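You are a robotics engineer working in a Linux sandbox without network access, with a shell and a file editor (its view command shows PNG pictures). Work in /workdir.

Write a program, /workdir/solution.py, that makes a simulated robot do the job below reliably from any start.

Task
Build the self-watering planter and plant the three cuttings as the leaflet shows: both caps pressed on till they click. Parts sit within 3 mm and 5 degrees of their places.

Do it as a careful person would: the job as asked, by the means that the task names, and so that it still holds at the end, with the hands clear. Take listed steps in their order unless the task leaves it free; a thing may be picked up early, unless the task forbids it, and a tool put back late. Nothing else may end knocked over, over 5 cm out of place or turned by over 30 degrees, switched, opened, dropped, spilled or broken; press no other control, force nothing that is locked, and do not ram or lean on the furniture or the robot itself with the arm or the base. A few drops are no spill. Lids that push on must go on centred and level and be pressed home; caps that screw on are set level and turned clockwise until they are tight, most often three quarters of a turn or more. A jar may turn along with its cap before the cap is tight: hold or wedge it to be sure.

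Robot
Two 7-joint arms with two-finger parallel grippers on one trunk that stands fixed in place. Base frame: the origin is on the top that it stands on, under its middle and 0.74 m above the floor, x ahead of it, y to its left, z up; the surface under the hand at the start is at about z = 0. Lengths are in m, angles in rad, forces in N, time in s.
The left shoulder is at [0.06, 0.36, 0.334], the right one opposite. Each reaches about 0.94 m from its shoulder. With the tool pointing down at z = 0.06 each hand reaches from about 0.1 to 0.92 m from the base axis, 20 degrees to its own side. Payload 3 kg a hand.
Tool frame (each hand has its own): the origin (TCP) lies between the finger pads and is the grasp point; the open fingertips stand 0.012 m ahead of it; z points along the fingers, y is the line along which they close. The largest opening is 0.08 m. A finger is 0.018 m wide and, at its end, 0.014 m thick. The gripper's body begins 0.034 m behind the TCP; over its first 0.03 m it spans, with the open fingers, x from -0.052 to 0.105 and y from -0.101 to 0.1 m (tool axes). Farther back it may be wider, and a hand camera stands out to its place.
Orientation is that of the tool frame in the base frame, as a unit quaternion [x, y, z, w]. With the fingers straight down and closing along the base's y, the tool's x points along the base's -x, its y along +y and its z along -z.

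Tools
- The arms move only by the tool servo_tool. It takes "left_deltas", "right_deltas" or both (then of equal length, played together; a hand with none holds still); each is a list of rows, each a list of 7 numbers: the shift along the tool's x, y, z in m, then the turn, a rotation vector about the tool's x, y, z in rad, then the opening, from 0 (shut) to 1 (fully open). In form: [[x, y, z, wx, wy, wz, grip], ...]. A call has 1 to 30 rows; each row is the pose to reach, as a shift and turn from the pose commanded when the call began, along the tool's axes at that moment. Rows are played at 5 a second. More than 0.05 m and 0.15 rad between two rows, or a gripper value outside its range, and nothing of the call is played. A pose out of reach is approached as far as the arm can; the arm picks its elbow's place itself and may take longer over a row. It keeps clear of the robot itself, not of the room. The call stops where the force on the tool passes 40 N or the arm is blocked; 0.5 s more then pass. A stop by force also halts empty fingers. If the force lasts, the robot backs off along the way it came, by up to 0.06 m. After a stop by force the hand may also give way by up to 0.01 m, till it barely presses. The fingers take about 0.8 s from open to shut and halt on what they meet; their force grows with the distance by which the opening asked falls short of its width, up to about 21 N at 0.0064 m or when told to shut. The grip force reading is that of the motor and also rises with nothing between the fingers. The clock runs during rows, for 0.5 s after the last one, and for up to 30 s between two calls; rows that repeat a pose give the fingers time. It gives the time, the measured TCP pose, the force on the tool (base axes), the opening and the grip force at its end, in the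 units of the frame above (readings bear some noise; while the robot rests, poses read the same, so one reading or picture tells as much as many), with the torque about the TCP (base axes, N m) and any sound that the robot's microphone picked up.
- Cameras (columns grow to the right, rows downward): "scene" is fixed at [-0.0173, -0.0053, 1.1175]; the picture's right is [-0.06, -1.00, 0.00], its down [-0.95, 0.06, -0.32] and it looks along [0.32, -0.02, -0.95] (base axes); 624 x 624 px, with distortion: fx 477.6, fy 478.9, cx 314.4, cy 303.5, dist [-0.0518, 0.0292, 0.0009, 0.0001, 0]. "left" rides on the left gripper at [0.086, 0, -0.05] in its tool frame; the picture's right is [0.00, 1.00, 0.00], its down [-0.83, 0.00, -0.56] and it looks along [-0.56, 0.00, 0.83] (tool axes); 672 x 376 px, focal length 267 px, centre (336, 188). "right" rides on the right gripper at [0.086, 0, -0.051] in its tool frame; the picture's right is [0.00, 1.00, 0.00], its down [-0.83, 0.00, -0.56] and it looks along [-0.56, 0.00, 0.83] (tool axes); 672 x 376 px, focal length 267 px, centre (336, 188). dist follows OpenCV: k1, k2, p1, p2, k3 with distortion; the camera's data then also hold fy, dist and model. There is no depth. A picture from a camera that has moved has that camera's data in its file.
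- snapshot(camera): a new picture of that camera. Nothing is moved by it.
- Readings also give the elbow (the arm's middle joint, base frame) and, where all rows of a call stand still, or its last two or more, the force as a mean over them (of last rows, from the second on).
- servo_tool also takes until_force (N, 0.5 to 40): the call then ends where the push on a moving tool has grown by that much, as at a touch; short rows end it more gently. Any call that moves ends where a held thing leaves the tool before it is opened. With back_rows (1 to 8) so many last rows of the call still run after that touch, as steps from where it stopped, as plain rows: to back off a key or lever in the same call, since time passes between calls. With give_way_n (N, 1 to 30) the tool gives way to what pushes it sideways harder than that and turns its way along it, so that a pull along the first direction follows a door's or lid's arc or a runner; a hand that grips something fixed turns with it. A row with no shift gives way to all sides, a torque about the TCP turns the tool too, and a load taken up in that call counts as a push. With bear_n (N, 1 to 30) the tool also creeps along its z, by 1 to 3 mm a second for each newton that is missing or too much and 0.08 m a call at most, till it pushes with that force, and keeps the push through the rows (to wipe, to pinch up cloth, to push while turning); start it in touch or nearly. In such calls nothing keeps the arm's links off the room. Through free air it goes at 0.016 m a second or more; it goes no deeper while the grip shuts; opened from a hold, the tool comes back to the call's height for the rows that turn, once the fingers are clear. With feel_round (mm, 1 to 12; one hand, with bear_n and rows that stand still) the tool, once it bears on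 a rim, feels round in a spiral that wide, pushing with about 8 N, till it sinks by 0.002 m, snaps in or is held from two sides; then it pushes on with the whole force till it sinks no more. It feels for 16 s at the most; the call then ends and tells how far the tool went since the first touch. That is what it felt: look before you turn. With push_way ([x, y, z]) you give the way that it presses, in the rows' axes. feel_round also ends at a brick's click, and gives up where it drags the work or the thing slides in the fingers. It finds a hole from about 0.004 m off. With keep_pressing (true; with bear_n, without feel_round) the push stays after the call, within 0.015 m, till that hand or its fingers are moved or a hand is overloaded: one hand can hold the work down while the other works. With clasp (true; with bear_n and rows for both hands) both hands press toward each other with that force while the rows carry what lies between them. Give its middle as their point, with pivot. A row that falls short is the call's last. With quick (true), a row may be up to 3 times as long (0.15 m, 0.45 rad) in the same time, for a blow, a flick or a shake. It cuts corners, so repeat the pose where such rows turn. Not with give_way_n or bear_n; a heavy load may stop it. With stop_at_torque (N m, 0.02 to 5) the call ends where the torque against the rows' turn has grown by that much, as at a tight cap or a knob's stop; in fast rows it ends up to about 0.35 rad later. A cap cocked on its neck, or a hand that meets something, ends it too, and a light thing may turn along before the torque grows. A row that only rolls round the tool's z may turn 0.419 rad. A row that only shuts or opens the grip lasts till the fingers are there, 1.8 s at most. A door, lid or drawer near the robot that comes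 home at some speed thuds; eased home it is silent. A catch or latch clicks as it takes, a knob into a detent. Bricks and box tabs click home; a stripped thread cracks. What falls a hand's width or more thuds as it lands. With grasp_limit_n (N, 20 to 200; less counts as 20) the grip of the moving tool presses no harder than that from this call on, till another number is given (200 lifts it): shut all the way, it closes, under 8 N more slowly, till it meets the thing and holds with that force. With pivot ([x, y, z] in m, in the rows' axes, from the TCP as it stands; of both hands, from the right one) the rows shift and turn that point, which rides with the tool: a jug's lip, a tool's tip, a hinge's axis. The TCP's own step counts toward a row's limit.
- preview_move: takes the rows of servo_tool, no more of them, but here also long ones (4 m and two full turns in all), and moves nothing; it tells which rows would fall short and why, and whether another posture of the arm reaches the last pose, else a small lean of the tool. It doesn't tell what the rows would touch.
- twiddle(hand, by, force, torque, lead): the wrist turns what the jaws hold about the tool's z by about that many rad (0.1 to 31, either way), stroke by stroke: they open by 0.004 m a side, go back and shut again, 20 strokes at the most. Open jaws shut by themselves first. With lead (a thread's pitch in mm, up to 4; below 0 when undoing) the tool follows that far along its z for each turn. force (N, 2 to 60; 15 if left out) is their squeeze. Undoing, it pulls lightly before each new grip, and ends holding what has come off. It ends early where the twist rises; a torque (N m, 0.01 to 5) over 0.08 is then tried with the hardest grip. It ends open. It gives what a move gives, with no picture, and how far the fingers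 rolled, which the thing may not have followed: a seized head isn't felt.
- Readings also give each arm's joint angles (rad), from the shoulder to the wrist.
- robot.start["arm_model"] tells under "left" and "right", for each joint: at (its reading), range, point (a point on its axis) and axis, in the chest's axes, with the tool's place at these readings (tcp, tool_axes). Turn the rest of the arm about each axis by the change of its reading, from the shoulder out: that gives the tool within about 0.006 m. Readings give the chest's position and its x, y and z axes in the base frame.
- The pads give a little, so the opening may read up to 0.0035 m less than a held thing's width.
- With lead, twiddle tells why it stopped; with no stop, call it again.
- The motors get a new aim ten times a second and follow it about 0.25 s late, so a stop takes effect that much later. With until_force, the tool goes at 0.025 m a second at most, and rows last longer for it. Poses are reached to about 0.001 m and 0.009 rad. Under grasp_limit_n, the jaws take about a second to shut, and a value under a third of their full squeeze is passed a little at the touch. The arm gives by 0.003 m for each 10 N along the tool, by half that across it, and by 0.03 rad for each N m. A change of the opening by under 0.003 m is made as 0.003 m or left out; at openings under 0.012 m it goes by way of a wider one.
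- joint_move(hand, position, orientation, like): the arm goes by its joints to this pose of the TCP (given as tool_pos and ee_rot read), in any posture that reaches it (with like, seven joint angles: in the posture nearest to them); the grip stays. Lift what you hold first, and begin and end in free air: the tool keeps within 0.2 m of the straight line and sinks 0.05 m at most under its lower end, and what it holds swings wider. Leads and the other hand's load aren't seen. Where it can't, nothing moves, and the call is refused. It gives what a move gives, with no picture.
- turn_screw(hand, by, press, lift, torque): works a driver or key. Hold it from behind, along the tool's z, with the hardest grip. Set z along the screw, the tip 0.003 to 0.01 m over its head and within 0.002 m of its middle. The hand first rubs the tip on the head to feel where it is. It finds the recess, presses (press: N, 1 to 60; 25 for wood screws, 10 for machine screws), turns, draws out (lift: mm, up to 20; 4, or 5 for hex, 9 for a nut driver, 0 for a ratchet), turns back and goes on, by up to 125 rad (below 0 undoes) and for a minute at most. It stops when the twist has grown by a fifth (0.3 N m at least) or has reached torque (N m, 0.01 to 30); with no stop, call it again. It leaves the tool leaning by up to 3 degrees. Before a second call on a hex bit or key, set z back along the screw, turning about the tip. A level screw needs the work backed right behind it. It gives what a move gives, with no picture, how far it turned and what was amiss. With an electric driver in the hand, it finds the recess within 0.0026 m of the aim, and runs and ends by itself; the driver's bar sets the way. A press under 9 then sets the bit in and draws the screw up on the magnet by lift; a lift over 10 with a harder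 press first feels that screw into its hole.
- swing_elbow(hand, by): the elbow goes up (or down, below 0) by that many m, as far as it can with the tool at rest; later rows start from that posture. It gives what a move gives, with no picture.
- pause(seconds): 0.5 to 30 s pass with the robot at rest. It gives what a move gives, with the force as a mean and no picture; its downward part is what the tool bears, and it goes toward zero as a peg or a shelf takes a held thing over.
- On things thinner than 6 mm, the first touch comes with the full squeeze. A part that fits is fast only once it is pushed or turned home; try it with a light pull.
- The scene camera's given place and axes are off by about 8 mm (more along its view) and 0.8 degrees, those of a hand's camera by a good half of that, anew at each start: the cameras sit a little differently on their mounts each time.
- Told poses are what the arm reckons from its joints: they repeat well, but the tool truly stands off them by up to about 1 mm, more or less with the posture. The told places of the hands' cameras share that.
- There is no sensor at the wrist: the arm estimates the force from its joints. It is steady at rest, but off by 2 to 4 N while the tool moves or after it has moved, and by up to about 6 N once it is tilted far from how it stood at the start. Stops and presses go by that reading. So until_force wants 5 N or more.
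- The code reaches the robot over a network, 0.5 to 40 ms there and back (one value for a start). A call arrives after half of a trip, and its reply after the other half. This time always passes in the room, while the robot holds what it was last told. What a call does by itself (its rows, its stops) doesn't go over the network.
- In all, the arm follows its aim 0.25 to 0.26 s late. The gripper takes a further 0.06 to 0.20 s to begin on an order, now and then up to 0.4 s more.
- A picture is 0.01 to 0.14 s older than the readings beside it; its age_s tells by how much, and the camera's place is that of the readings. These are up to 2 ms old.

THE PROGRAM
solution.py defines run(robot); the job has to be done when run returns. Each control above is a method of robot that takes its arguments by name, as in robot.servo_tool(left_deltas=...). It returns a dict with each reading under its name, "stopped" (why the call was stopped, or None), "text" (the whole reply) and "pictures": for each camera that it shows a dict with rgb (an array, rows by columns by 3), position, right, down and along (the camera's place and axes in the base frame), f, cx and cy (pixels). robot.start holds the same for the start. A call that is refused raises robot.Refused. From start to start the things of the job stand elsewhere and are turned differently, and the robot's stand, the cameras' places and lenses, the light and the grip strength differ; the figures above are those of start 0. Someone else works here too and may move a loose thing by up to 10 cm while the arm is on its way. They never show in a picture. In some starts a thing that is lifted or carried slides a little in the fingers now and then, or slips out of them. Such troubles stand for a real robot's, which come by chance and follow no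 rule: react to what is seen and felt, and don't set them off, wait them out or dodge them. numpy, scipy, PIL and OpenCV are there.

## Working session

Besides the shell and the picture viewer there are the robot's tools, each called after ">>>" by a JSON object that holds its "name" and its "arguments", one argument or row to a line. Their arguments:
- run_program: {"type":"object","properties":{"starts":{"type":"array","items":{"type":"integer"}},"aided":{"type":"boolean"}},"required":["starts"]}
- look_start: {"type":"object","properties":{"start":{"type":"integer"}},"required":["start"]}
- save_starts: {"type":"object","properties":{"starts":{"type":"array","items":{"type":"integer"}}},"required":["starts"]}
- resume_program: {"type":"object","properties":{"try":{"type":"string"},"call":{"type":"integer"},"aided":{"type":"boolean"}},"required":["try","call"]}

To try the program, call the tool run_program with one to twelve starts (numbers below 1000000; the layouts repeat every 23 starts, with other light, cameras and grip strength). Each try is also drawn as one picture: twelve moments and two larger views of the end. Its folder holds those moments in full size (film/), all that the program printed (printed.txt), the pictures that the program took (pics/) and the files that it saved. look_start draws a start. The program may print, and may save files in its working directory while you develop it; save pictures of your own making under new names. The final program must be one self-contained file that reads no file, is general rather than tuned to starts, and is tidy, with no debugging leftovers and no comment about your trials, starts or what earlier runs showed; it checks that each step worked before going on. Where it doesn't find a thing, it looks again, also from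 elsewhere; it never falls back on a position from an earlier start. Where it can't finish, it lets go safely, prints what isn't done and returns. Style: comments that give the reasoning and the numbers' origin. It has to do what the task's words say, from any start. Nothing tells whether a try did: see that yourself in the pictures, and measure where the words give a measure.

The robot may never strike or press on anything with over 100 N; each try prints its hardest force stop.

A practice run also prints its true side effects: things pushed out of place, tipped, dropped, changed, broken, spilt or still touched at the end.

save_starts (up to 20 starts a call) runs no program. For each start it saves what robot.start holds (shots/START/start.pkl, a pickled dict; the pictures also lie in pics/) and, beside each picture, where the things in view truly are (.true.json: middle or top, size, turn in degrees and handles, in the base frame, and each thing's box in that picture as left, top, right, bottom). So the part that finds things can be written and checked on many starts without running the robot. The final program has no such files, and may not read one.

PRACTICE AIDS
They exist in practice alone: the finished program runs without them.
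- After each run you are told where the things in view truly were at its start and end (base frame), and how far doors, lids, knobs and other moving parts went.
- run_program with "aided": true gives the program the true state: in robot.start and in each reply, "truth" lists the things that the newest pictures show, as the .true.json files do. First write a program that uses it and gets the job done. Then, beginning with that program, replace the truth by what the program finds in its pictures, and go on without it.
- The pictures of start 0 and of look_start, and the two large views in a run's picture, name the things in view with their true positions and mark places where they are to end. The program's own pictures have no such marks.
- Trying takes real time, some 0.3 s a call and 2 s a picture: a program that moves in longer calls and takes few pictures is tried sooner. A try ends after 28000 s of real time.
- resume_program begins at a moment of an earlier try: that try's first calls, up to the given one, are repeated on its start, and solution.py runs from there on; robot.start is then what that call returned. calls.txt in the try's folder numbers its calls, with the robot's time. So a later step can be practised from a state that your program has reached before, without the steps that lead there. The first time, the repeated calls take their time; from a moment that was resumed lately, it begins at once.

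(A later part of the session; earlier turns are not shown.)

>>> {"name": "run_program", "arguments": {
  "starts": [3,17],
  "aided": true
}}

```text
start 3: the program ran to its end; ended at 921 s after 495 calls; force stops 0; side effects: none; picture: runs/056_start3/film.png
truly, at the start (base frame, m): planter deck middle [0.37, 0.185, 0.018], turned -2.0 degrees; wick middle [0.459, -0.273, 0.018], turned 166.0 degrees; inner pot middle [0.167, 0.059, 0.02], turned -14.0 degrees; wick middle [0.432, -0.141, 0.018], turned 103.0 degrees; inner pot middle [0.443, -0.043, 0.02], turned 143.0 degrees; pothos cutting middle [0.445, -0.642, 0.06], turned 14.0 degrees; wick middle [0.157, -0.269, 0.018], turned -14.0 degrees; inner pot middle [0.113, -0.129, 0.02], turned -88.0 degrees; pothos cutting middle [0.509, -0.451, 0.06], turned -9.0 degrees; gauge tube middle [0.201, -0.135, 0.048], turned -95.0 degrees; cane arch middle [0.415, -0.382, 0.092], turned -90.0 degrees; cane arch middle [0.415, -0.507, 0.092], turned -90.0 degrees; filler cap middle [0.282, 0.373, 0.01], turned 20.0 degrees; gauge cap middle [0.507, 0.305, 0.015], turned -46.0 degrees; leaflet middle [0.639, -0.195, 0.133], turned -92.0 degrees; parts board middle [0.33, -0.445, 0.015], turned -90.0 degrees
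truly, at the end (base frame, m): planter deck middle [0.37, 0.185, 0.018], turned -2.0 degrees; wick middle [0.459, -0.273, 0.018], turned 166.0 degrees; inner pot middle [0.167, 0.059, 0.02], turned -14.0 degrees; pothos cutting middle [0.196, -0.54, 0.06], turned -3.0 degrees; wick middle [0.432, -0.141, 0.018], turned 103.0 degrees; inner pot middle [0.443, -0.043, 0.02], turned 143.0 degrees; pothos cutting middle [0.445, -0.642, 0.06], turned 14.0 degrees; wick middle [0.157, -0.269, 0.018], turned -14.0 degrees; inner pot middle [0.113, -0.129, 0.02], turned -88.0 degrees; pothos cutting middle [0.509, -0.451, 0.06], turned -9.0 degrees; gauge tube middle [0.201, -0.135, 0.048], turned -95.0 degrees; gauge float middle [0.235, -0.49, 0.058], turned -90.0 degrees; cane arch middle [0.415, -0.382, 0.092], turned -90.0 degrees; cane arch middle [0.415, -0.507, 0.092], turned -90.0 degrees; filler cap middle [0.282, 0.373, 0.01], turned 20.0 degrees; gauge cap middle [0.786, -0.593, 0.013], turned -180.0 degrees
FAILED gauge cap (([0.785, -0.593, 0.013], [-0.004, 0.031], 90, -180.0), '[-0.6  0.9  2.2] tilt 90.7/90')

start 17: the program ran to its end; ended at 971 s after 521 calls; force stops 0; side effects: none; picture: runs/056_start17/film.png
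truly, at the start (base frame, m): planter deck middle [0.478, 0.175, 0.018], turned 4.0 degrees; wick middle [0.495, -0.199, 0.018], turned -27.0 degrees; inner pot middle [0.138, 0.0, 0.02], turned -128.0 degrees; pothos cutting middle [0.537, -0.5, 0.06], turned 146.0 degrees; wick middle [0.528, -0.172, 0.018], turned 89.0 degrees; inner pot middle [0.42, -0.162, 0.02], turned -7.0 degrees; pothos cutting middle [0.327, -0.635, 0.06], turned 171.0 degrees; inner pot middle [0.11, -0.16, 0.02], turned -131.0 degrees; pothos cutting middle [0.485, -0.327, 0.06], turned 29.0 degrees; gauge float middle [0.235, -0.49, 0.058], turned -90.0 degrees; cane arch middle [0.415, -0.382, 0.092], turned -90.0 degrees; cane arch middle [0.415, -0.507, 0.092], turned -90.0 degrees; filler cap middle [0.409, 0.291, 0.01], turned 36.0 degrees; gauge cap middle [0.136, 0.168, 0.015], turned 60.0 degrees; leaflet middle [0.661, -0.176, 0.133], turned -89.0 degrees; parts board middle [0.33, -0.445, 0.015], turned -90.0 degrees
truly, at the end (base frame, m): planter deck middle [0.478, 0.175, 0.018], turned 4.0 degrees; wick middle [0.495, -0.199, 0.018], turned -27.0 degrees; inner pot middle [0.138, 0.0, 0.02], turned -128.0 degrees; pothos cutting middle [0.537, -0.5, 0.06], turned 146.0 degrees; wick middle [0.528, -0.172, 0.018], turned 89.0 degrees; inner pot middle [0.42, -0.162, 0.02], turned -7.0 degrees; pothos cutting middle [0.327, -0.635, 0.06], turned 171.0 degrees; wick middle [0.053, -0.482, 0.018], turned -168.0 degrees; inner pot middle [0.11, -0.16, 0.02], turned -131.0 degrees; pothos cutting middle [0.485, -0.327, 0.06], turned 29.0 degrees; gauge tube middle [0.106, -0.488, 0.048], turned 141.0 degrees; gauge float middle [0.235, -0.49, 0.058], turned -90.0 degrees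; cane arch middle [0.415, -0.382, 0.092], turned -90.0 degrees; cane arch middle [0.415, -0.507, 0.092], turned -90.0 degrees; filler cap middle [0.409, 0.291, 0.01], turned 36.0 degrees; gauge cap middle [0.785, -0.678, 0.014], turned -180.0 degrees
FAILED gauge cap (([0.785, -0.678, 0.014], [-0.002, 0.03], 90, -180.0), '[-0.7 -0.6  1.1] tilt 90.4/90')
```

```bash
cd /workdir; for s in 3 17; do echo == $s; grep -v "view cost\|arrived\|posture" runs/056_start$s/log.txt | sed -n '/CASE/,$p' | cut -c1-190 | head -44; tail -1 runs/056_start$s/log.txt; done
```

```text
== 3
[247s #156] CASE gauge cap 90 -0.59
[265s #171] find gauge cap [ 775. -594.   24.] False 0.82/0.13@774,-593,23/48 0.69/0.17@769,-598,19/0 [-10.3  -0.6  10.8] tilt 48.5/90
[304s #199] inspect gauge cap 5 [ 785. -593.   15.] 1.08/0.28@784,-592,15/88 0.94/0.28@784,-591,15/88 [-10.3  -0.6  10.8] tilt 48.5/90
[310s #203]   no view [ 868.1 -611.6  129.6]
[333s #222] inspect gauge cap 6 [ 784. -592.   15.] 1.25/0.27@784,-592,15/90 0.97/0.27@784,-591,15/90 [-0.4  0.3  2.4] tilt 88.8/90
[333s #222] STATE ([0.785, -0.593, 0.013], [-0.004, 0.031], 90, -180.0) [-0.6  0.9  2.2] tilt 90.7/90
[333s #222] PLAN drag gauge cap [ 784.4 -592.1   15.2] [-22.4  -9.3   0. ] right p66y-165 3.47
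[367s #226]   measure gauge cap 1.00 105 0.7999573 [ 0.2 -0.6 -0. ] err [-0.5  0.3  2.2] tilt 90.7/90
[383s #239]   no view [ 845.8 -551.8  129.4]
[396s #249] inspect gauge cap 6 [ 785. -592.   15.] 1.03/0.28@784,-592,15/89 0.89/0.28@784,-592,16/86 [-11.7  -4.4   2.2] tilt 90.7/90
[396s #249] STATE ([0.785, -0.593, 0.013], [-0.004, 0.031], 90, -180.0) [-0.5  0.8  2.2] tilt 89.5/90
[396s #249] PLAN drag gauge cap [ 784.5 -592.2   15.2] [-22.5  -9.3   0. ] right p66y-165 5.47
[432s #254]   measure gauge cap 1.00 105 0.8969227 [ 0.3 -0.4 -0.1] err [-0.3  0.4  2.1] tilt 89.5/90
[485s #292] inspect gauge cap 7 [ 785. -592.   15.] 1.14/0.29@784,-592,15/91 0.90/0.29@784,-591,15/89 [-11.5  -4.3   2.2] tilt 89.5/90
[485s #292] STATE ([0.785, -0.593, 0.013], [-0.004, 0.031], 90, -180.0) [-0.3  0.8  2.4] tilt 91.4/90
[485s #292] PLAN drag gauge cap [ 784.7 -592.2   15.4] [-22.4  -9.3   0. ] right p66y-165 7.47
[516s #296]   measure gauge cap 1.00 105 0.83567905 [-0.2 -0.6 -0.1] err [-0.5  0.2  2.3] tilt 91.4/90
[531s #306]   no view [ 845.6 -551.6  129.6]
[547s #320] inspect gauge cap 6 [ 784. -593.   15.] 1.14/0.27@784,-592,15/88 0.87/0.28@783,-596,22/14 [-11.7  -4.4   2.4] tilt 91.4/90
[547s #320] STATE ([0.785, -0.593, 0.013], [-0.004, 0.031], 90, -180.0) [-0.6  0.5  2.4] tilt 88.9/90
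[547s #320] PLAN drag gauge cap [ 784.4 -592.5   15.4] [-22.5  -9.3   0. ] right p66y-165 9.47
[582s #324]   measure gauge cap 1.00 105 0.75983655 [ 0.4 -0.1 -0.1] err [-0.3  0.4  2.2] tilt 88.9/90
[590s #328]   no view [ 856.9 -616.8  129.6]
[613s #349] inspect gauge cap 6 [ 784. -591.   16.] 1.03/0.24@784,-591,15/87 0.79/0.26@782,-594,24/31 [-12.5  -4.3   2.4] tilt 88.9/90
[613s #349] STATE ([0.786, -0.593, 0.013], [-0.004, 0.031], 90, -180.0) [-1.8  1.6  2.7] tilt 87.9/90
[613s #349] PLAN drag gauge cap [ 784.2 -591.4   15.7] [-22.6  -9.4   0. ] right p-44y15 4.22
[648s #357]   measure gauge cap 0.94 122 0.87021786 [ 0.6 -2.4 -1.5] err [-1.7 -0.8  1.2] tilt 87.9/90
[687s #384]   no view [ 858.4 -604.6  129.9]
[705s #396] inspect gauge cap 6 [ 784. -593.   16.] 1.04/0.28@784,-593,15/88 0.87/0.28@784,-591,15/93 [-13.   -5.5   2.7] tilt 87.9/90
[705s #396] STATE ([0.786, -0.593, 0.013], [-0.005, 0.031], 90, -180.0) [-1.5 -0.2  2.6] tilt 88.1/90
[705s #396] PLAN drag gauge cap [ 784.5 -593.2   15.6] [-22.6  -9.4   0. ] right p-44y-0 5.84
[743s #404]   measure gauge cap 0.95 127 0.84255326 [-0.3 -0.5 -1.5] err [-1.9 -0.7  1.2] tilt 88.1/90
[789s #439] inspect gauge cap 7 [ 785. -593.   15.] 1.06/0.25@784,-592,15/88 0.73/0.25@784,-591,15/91 [-13.2  -5.4   2.6] tilt 88.1/90
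[789s #439] STATE ([0.786, -0.593, 0.013], [-0.005, 0.031], 90, -180.0) [-1.4  0.4  2.5] tilt 88.5/90
[789s #439] PLAN drag gauge cap [ 784.6 -592.6   15.5] [-22.6  -9.4   0. ] right p-44y-0 8.09
[831s #447]   measure gauge cap 0.98 126 0.8597507 [-0.1 -1.  -1.4] err [-1.7 -0.6  1.1] tilt 88.5/90
[861s #470]   no view [ 857.5 -612.5  129.7]
[879s #483] inspect gauge cap 6 [ 785. -592.   15.] 1.03/0.24@784,-591,15/89 0.77/0.23@784,-596,21/11 [-13.   -5.3   2.5] tilt 88.5/90
[879s #483] STATE ([0.786, -0.593, 0.013], [-0.005, 0.031], 90, -180.0) [-1.4  1.3  2.2] tilt 89.3/90
[879s #483] PLAN drag gauge cap [ 784.6 -591.7   15.2] [-22.5  -9.3   0. ] right p66y-165 11.53
[913s #491]   measure gauge cap 1.00 104 0.87808746 [ 0.  -0.8 -0.2] err [-1.3  0.5  2. ] tilt 89.3/90
[921s #495] cpu 644.24 MB 352
[921s #495] cpu 644.24 MB 352
== 17
[252s #159] CASE gauge cap 270 -0.68
[273s #176] find gauge cap [ 782. -679.   18.] False 1.06/0.20@781,-679,18/93 1.05/0.23@778,-680,24/32 [-3.2 -1.5  4.1] tilt 93.2/90
[331s #217] inspect gauge cap 7 [ 784. -679.   15.] 1.06/0.21@784,-678,15/90 0.81/0.21@783,-676,22/18 [-3.2 -1.5  4.1] tilt 93.2/90
[331s #217] STATE ([0.785, -0.678, 0.014], [-0.002, 0.03], 90, -180.0) [-0.7 -0.6  1.1] tilt 90.4/90
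[331s #217] PLAN drag gauge cap [ 784.3 -678.6   15.1] [-22.5  -9.3   0. ] right p66y-165 3.52
[373s #225]   measure gauge cap 1.00 115 0.86475766 [ 0.6 -0.6  0.1] err [-0.1 -1.2  1.2] tilt 90.4/90
[386s #235]   no view [ 836.7 -741.8  129.3]
[405s #251] inspect gauge cap 6 [ 784. -679.   15.] 1.16/0.25@784,-678,15/91 0.91/0.25@781,-679,24/37 [-11.4  -5.8   1.1] tilt 90.4/90
[405s #251] STATE ([0.785, -0.678, 0.014], [-0.002, 0.03], 90, -180.0) [-0.8 -0.6  1.3] tilt 91.2/90
[405s #251] PLAN drag gauge cap [ 784.2 -678.6   15.3] [-22.6   9.4   0. ] right p-44y-0 4.59
[438s #257]   measure gauge cap 0.95 136 0.82149476 [-0.8 -0.2 -1.1] err [-1.7 -0.8  0.2] tilt 91.2/90
[508s #306] inspect gauge cap 7 [ 784. -681.   15.] 0.99/0.21@784,-680,15/90 0.76/0.18@783,-675,21/12 [-13.    3.9   1.3] tilt 91.2/90
[508s #306] STATE ([0.785, -0.678, 0.014], [-0.002, 0.03], 90, -180.0) [-0.8 -2.7  1.1] tilt 90.5/90
[508s #306] PLAN drag gauge cap [ 784.2 -680.7   15.1] [-22.5  -9.3   0. ] right p66y-165 5.52
[550s #314]   measure gauge cap 1.00 115 0.8606222 [0.5 1.4 0.1] err [-0.3 -1.3  1.2] tilt 90.5/90
[561s #321]   no view [ 858.2 -671.7  129.3]
[595s #347] inspect gauge cap 6 [ 784. -681.   15.] 0.94/0.22@784,-680,15/91 0.76/0.19@789,-675,19/0 [-11.6  -6.    1.1] tilt 90.5/90
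[595s #347] STATE ([0.785, -0.678, 0.014], [-0.002, 0.03], 90, -180.0) [-0.9 -2.8  1.3] tilt 91.1/90
[595s #347] PLAN drag gauge cap [ 784.1 -680.8   15.3] [-22.5   9.3   0. ] right p66y-165 7.53
[634s #356]   measure gauge cap 0.99 113 0.8953089 [0.6 1.8 0. ] err [-0.3 -1.   1.3] tilt 91.1/90
[672s #387] inspect gauge cap 7 [ 784. -679.   15.] 1.06/0.23@784,-679,15/90 0.88/0.23@782,-682,22/20 [-11.6   3.7   1.3] tilt 91.1/90
[672s #387] STATE ([0.785, -0.678, 0.014], [-0.002, 0.03], 90, -180.0) [-0.6 -1.3  1. ] tilt 90.1/90
[672s #387] PLAN drag gauge cap [ 784.4 -679.3   15. ] [-22.5  -9.3   0. ] right p66y-165 9.53
[714s #395]   measure gauge cap 1.00 115 0.8122788 [ 0.6 -0.   0.1] err [-0.1 -1.4  1.1] tilt 90.1/90
[755s #426] inspect gauge cap 7 [ 784. -679.   15.] 1.17/0.26@784,-678,15/90 0.87/0.26@784,-678,15/91 [-11.4  -6.    1. ] tilt 90.1/90
[755s #426] STATE ([0.785, -0.678, 0.014], [-0.002, 0.029], 90, -180.0) [-0.7 -1.   1.2] tilt 90.8/90
[755s #426] PLAN drag gauge cap [ 784.3 -679.    15.2] [-22.5   9.3   0. ] right p66y-165 11.53
[798s #435]   measure gauge cap 1.00 115 0.83507484 [ 0.5 -0.2 -0. ] err [-0.3 -1.2  1.2] tilt 90.8/90
[848s #474] inspect gauge cap 7 [ 784. -680.   15.] 1.07/0.25@784,-680,15/90 0.89/0.25@784,-678,15/90 [-11.5   3.5   1.2] tilt 90.8/90
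[848s #474] STATE ([0.785, -0.678, 0.014], [-0.002, 0.029], 90, -180.0) [-0.9 -2.2  1.1] tilt 90.5/90
[848s #474] PLAN drag gauge cap [ 784.1 -680.2   15.1] [-22.5  -9.3   0. ] right p66y-165 13.47
[885s #479]   measure gauge cap 1.00 113 0.8474398 [0.7 0.7 0.1] err [-0.3 -1.5  1.3] tilt 90.5/90
[921s #509] inspect gauge cap 7 [ 784. -679.   15.] 0.98/0.19@784,-678,15/90 0.78/0.22@784,-679,23/23 [-11.5  -6.2   1.1] tilt 90.5/90
[921s #509] STATE ([0.785, -0.678, 0.014], [-0.002, 0.029], 90, -180.0) [-0.9 -0.7  1.2] tilt 90.6/90
[921s #509] PLAN drag gauge cap [ 784.1 -678.7   15.2] [-22.5   9.3   0. ] right p66y-165 15.53
[963s #517]   measure gauge cap 1.00 115 0.8168707 [ 0.7 -0.2  0. ] err [-0.3 -0.9  1.2] tilt 90.6/90
[971s #521] cpu 967.46 MB 352
[971s #521] cpu 967.46 MB 352
```

```bash
cd /workdir; ls; ls bak; wc -l src/*; cat dev/r_wall2.py; diff -r src bak/src_run052 | head -400
```

```text
bak
build
build_drop
dev
pics
py
runs
shots
solution.py
src
start0
tab.py
solution_clean_040.py
solution_clean_046.py
solution_clean_051.py
src_0030
src_0115
src_0310
src_0400
src_0540
src_0650_shove
src_0830_clean1
src_1230
src_1430
src_1630
src_run037
src_run039
src_run046
src_run051
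src_run052
   140 src/a_head.py
   275 src/b_shapes.py
   228 src/c_arm.py
   665 src/d_plan.py
   310 src/e_view.py
   249 src/f_find.py
   265 src/g_crew.py
   554 src/h_job.py
  2686 total
# lay caps against the back wall, forget them, and let the program fetch them
Dev.most_calls, Dev.most_troubles = 1500, 12
def to_wall(self, thing, a, y, gap):
    wall = round(self.planner.fence[1, 0] / .05) * .05
    spot = np.array([wall - 0.085, y, 0]); note('setup', spot / MM)
    def place_for(spin, flip):
        pose = Thing(thing.shape, thing.pose @ turn(z=spin)).set_down(spot, False) @ turn(z=-spin) if not thing.standing else Thing(thing.shape, turn(y=np.pi / 2) @ turn(z=spin)).set_down(spot, False)
        return Place(pose_of(spot) @ turn(z=a + flip - np.arctan2(pose[1, 2], pose[0, 2])) @ pose_of(-spot) @ pose, HOVER, 1)
    for _ in range(4):
        self.update_map()
        places = [place_for(s, f) for f in (0, np.pi) for s in (np.arange(4) * np.pi / 2 if thing.standing else [0])]
        plan = cheapest(self.planner.transfer(thing, p) for p in places)
        place = plan and plan.place
        if not plan or plan.cost > 8:
            plan = self.planner.first_move(thing, Place(thing.set_down(np.array([0.55, y * 0.3 + 0.7 * self.planner.all(LEAFLET)[0].middle[1] + 0.25 * np.sign(y - self.trough.middle[1]), 0]), False), HOVER, 0, spot=True))
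        if not plan: return False
        self.pick(plan); self.put(plan.arm, plan.put, plan.place)
        if plan.place is place: break
    self.update_map()
    xs = placed(thing.pose, thing.shape.corners)[:, 0]
    arm = self.arms[int(y < self.trough.middle[1])]
    start = tool_pose([xs.min() - 0.02, thing.middle[1], 0.021], 0, -22 * DEG)
    way = self.planner.best_way(arm, start[None], 0.04, 0.0, thing, self.planner.rest(self.planner.other(arm)))
    self.stand_aside(self.planner.other(arm), self.planner.rest(self.planner.other(arm)))
    arm.set_opening(0); self.enter(arm, way); arm.move(way.above, way.goal, pace=0.3)
    arm.creep(np.array([wall - gap - xs.max() + 0.0075, 0, 0]), 0.0015, 6)
    arm.move(way.goal, pace=0.2); self.leave(arm)
    self.planner.tried.clear()
    thing.pose = moved(thing.pose, [-0.15, 0, 0]); thing.lost, thing.sure, thing.set_here = True, True, False
    return True
def build(self):
    self.survey()
    rnd = np.random.default_rng(int(self.robot.start['pictures']['left']['rgb'].sum()))
    for t in self.things:
        if t.shape not in CAPS and not t.lost: t.sure = True
    self.update_map()
    L = self.planner.all(LEAFLET)[0]
    for shape, a in Dev.cases:
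        thing = self.planner.all(shape)[0]
        a = rnd.uniform(0, 360) if a is None else a + 180 * rnd.integers(2)
        y = L.middle[1] + np.sign(thing.middle[1] - L.middle[1]) * rnd.uniform(0.34, 0.5)
        P = self.planner; room = P.room([thing])
        for _ in range(30):
            if room.query([0.66, y, 0.03])[0] > 0.13: break
            y = L.middle[1] + rnd.choice([-1, 1]) * rnd.uniform(0.34, 0.55)
        try:
            if not to_wall(self, thing, a * DEG, y, 0.0 if a % 180 == 90 else rnd.uniform(0, 0.015)): print('no setup'); continue
        except Trouble as e:
            print('setup', e); self.report(e); self.recover(); continue
        note('CASE', shape.name, a, y); n0 = self.robot.n; first = None
        step = [s for s in self.steps if s.shape is shape][0]
        for k in range(8):
            try:
                self.update_map()
                first = first or (Dev.rec(thing), Dev.err(thing))
                note('STATE', Dev.rec(thing), Dev.err(thing))
                plan = self.planner.next_move([thing], step.place)
                if plan and plan.thing is thing and plan.place is step.place: print('fetchable', shape.name, first, k, self.robot.n - n0); break
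                if not plan: self.get_at(thing); continue
                note('PLAN', plan.thing.shape.name, plan.arm.side, plan.thing.middle / MM, 'g', plan.thing.shape.grips.index(plan.grip), Dev.pit(plan.pick), Dev.pit(plan.put), plan.cost)
                self.pick(plan); self.put(plan.arm, plan.put, plan.place)
                if plan.thing is thing: print('fetched', shape.name, first, k, self.robot.n - n0); break
            except DeadEnd as e: print('dead', e); return
            except Trouble as e: self.report(e); self.recover()
        else: print('FAILED', shape.name, first); return
Builder.build = build
def finish(self): self.recover()
Builder.finish = finish
Dev.cases = [(GAUGE_CAP, 90), (FILLER_CAP, 90), (GAUGE_CAP, None)]
diff -r src/d_plan.py bak/src_run052/d_plan.py
63,65c63,65
< def hand_to_bounds(poses, opening, fence):
<     """What the hand has to spare against the table and the fence, at each tool pose. The table's
<     height is known best of all, so that counts three times."""
---
> def hand_to_table(poses, opening):
>     """What the hand has to spare against the table, at each tool pose. The table's height is
>     known best of all, so this counts three times."""
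67,71c67,69
<     middles = poses[:, :3, 3:] + poses[:, :3, :3] @ (lows + highs).T / 2
<     halves = np.abs(poses[:, :3, :3]) @ (highs - lows).T / 2
<     to_fence = (np.diff(fence, axis=0).T / 2 - np.abs(middles[:, :2] - fence.mean(0)[:, None]) - halves[:, :2]).min(1)
<     to_table = middles[:, 2] - halves[:, 2]
<     return (np.minimum(to_fence - HAND_GAPS, 3 * (to_table - HAND_GAPS)) * HAND_WEIGHTS).min(1)
---
>     heights = (poses[:, None, 2, 3] + poses[:, 2, :3] @ (lows + highs).T / 2
>                - np.abs(poses[:, 2, :3]) @ (highs - lows).T / 2)
>     return 3 * ((heights - HAND_GAPS) * HAND_WEIGHTS).min(1)
179,183d176
<     def set_table(self, corners):
<         """A wall stands 20 mm behind the table, whose last 4 mm do not show in its colour. Others
<         may stand 0.15 m from its ends."""
<         self.table, self.fence = corners, corners + [[-0.35, -0.15], [0.024, 0.15]]
< 
207,209d199
<     def hand_spare(self, poses, opening, room):
<         return np.minimum(hand_to_points(poses, opening, room.data), hand_to_bounds(poses, opening, self.fence))
< 
215c205
<         hand_spare = self.hand_spare(poses, opening, room)
---
>         hand_spare = np.minimum(hand_to_points(poses, opening, room.data), hand_to_table(poses, opening))
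219a210,211
>         palms = poses[:, :3, 3] - 0.07 * poses[:, :3, 2]        # the hand is a ball of 0.1 m here
>         link_gap = np.minimum(link_gap, inside(self.fence, palms) - 0.1)
292c284
<         yaws, pitches = np.mgrid[0:360:15, -66:67:11].reshape(2, -1) * DEG
---
>         yaws, pitches = np.mgrid[0:360:15, -55:56:11].reshape(2, -1) * DEG
311c303
<                    hand_to_bounds(pose[None], opening, self.fence)[0] / 2) > -0.006
---
>                    hand_to_table(pose[None], opening)[0] / 2) > -0.006
446,451c438,439
<             if onward:
<                 # Along itself a round thing slides. Across, it rolls from under the fingers; once they
<                 # have gone 1.5 radii they are 40 degrees down its front, and would squeeze it back.
<                 along = abs(unit(shift) @ thing.pose[:3, 2])
<                 rolled = np.linalg.norm(np.cross(shift, thing.pose[:3, 2])) * (not thing.standing)
<                 lanes.append((onward.cost - 4 * along, shift / max(rolled / (1.5 * thing.shape.radius), 1)))
---
>             if onward:      # along itself a round thing slides, while across it rolls from under the fingers
>                 lanes.append((onward.cost - 4 * abs(unit(shift) @ thing.pose[:3, 2]), shift))
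571,572c559,560
<         # The hand alone rules out most candidates, whichever arm it is on. Those that table or
<         # wall only just forbid are mended. Some chance in the choice keeps the candidates varied.
---
>         # The hand alone rules out most candidates, whichever arm it is on. Those that the table
>         # only just forbids are mended. Some chance in the choice keeps the candidates varied.
577c565
<         costs = self.bounds_costs(draws)
---
>         costs = self.table_costs(draws)
579c567
<             draws, costs = self.improved(draws, costs, self.bounds_costs, 4, 0.7)
---
>             draws, costs = self.improved(draws, costs, self.table_costs, 4, 0.7)
605,607c593,594
<     def bounds_costs(self, draws):
<         spares = [hand_to_bounds(poses, opening, self.planner.fence)
<                   for poses, opening in zip(self.goals(draws)[1], self.grip.openings)]
---
>     def table_costs(self, draws):
>         spares = [hand_to_table(poses, opening) for poses, opening in zip(self.goals(draws)[1], self.grip.openings)]
613c600
<             spares = [hand_to_bounds(poses, opening, self.planner.fence)]
---
>             spares = [hand_to_table(poses, opening)]
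diff -r src/e_view.py bak/src_run052/e_view.py
19,21d18
< # The clear cap differs from the wall by no more than the light may tint that. So at the wall's
< # foot, the tones of both count from what each picture mostly shows there.
< BARE_WALL, CAP_AT_WALL = (0, 0, 0, 0.4, 0.013, 0.02), (0.2, -0.05, 0, 0.25, 0.014, 0.02)
107c104
<     def likeness(self, colour, base=0.0):
---
>     def likeness(self, colour):
109,110c106,107
<         means, spreads = np.array(COLOURS.get(colour, colour)).reshape(2, 3)
<         off = cv2.transform(self.tones, np.c_[np.diag(1 / spreads), -(base + means) / spreads])
---
>         means, spreads = np.array(COLOURS[colour]).reshape(2, 3)
>         off = cv2.transform(self.tones, np.c_[np.diag(1 / spreads), -means / spreads])
113,116c110,113
<     def say(self, sought, things, table):
<         """Compares the picture with what it would show if there were only these things on the table.
<         For each pixel: how much better it fits the sought colour than one that would be there or
<         just beside it; and the depth that it would have."""
---
>     def backdrop(self, things, table):
>         """What the picture would show if there were only these things on the table: the depth at
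>         each pixel, how well the pixel fits a colour that would be there or just beside it, and
>         whether two colours meet there."""
126,127d122
<         if sought == "clear":
<             colours[(depths == np.inf) & (spots[:, 0] > table[1, 0]) & (spots[:, 0] < table[1, 0] + 0.1)] = "wall"
136,144c131,132
<         fits = [self.likeness(sought)]
<         rivals = [self.likeness(colour) * area for colour, area in areas.items() if colour != "wall"]
<         if "wall" in areas:
<             base = np.median(self.tones[areas["wall"] > 0], 0)
<             fits.append(self.likeness(CAP_AT_WALL, base) * areas["wall"])
<             rivals.append(self.likeness(BARE_WALL, base) * areas["wall"])
<         say = np.max(fits, 0) - np.max(rivals, 0) * (sought != "table")
<         say[(sum(areas.values()) > 1) & (say > 0)] *= 0.5       # where two colours blur, they may pass for a third
<         return say, enlarged(np.minimum.reduce([depths, floor, robot]))
---
>         fits = np.max([self.likeness(colour) * area for colour, area in areas.items()], 0)
>         return enlarged(np.minimum.reduce([depths, floor, robot])), fits, sum(areas.values()) > 1
diff -r src/f_find.py bak/src_run052/f_find.py
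28c28,30
<             say, depths = view.say(colour, things, table)
---
>             depths, backdrop, borders = view.backdrop(things, table)
>             say = view.likeness(colour) - backdrop * (colour != "table")
>             say[borders & (say > 0)] *= 0.5     # where two colours blur, they may pass for a third
diff -r src/g_crew.py bak/src_run052/g_crew.py
89c89
<             more += 150 * (AMPLE_SPARE - self.planner.hand_spare(tools, arm.width, room))
---
>             more += 150 * (AMPLE_SPARE - hand_to_points(tools, arm.width, room.data))
91c91
<                 more += UNFIT * (hand_to_bounds(moved(tools, -SAFE_HEIGHT * UP), arm.width, self.planner.fence) < 0)
---
>                 more += UNFIT * (hand_to_table(moved(tools, -SAFE_HEIGHT * UP), arm.width) < 0)
165c165,167
<         self.planner.set_table(table_edges(views))
---
>         # Walls may stand close behind the table, and 0.15 m from its ends.
>         self.planner.table = table_edges(views)
>         self.planner.fence = self.planner.table + [[-0.35, -0.15], [0.025, 0.15]]
169,170c171,172
<         self.planner.set_table(table_edges(views))
<         note('table0', self.planner.table.ravel() / MM)  # DEV
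---
>         self.planner.table = table_edges(views)
>         note('table', self.planner.table.ravel() / MM)  # DEV
184,185d185
<                     self.planner.set_table(table_edges(views))      # now to 3 mm instead of 12
<                     note('table', self.planner.table.ravel() / MM)  # DEV
248c248
<                 self.find_lost(self.sweep(), self.planner.table + [[-0.04], [0.04]])    # it may overhang an edge
---
>                 self.find_lost(self.sweep(), self.planner.table)
```

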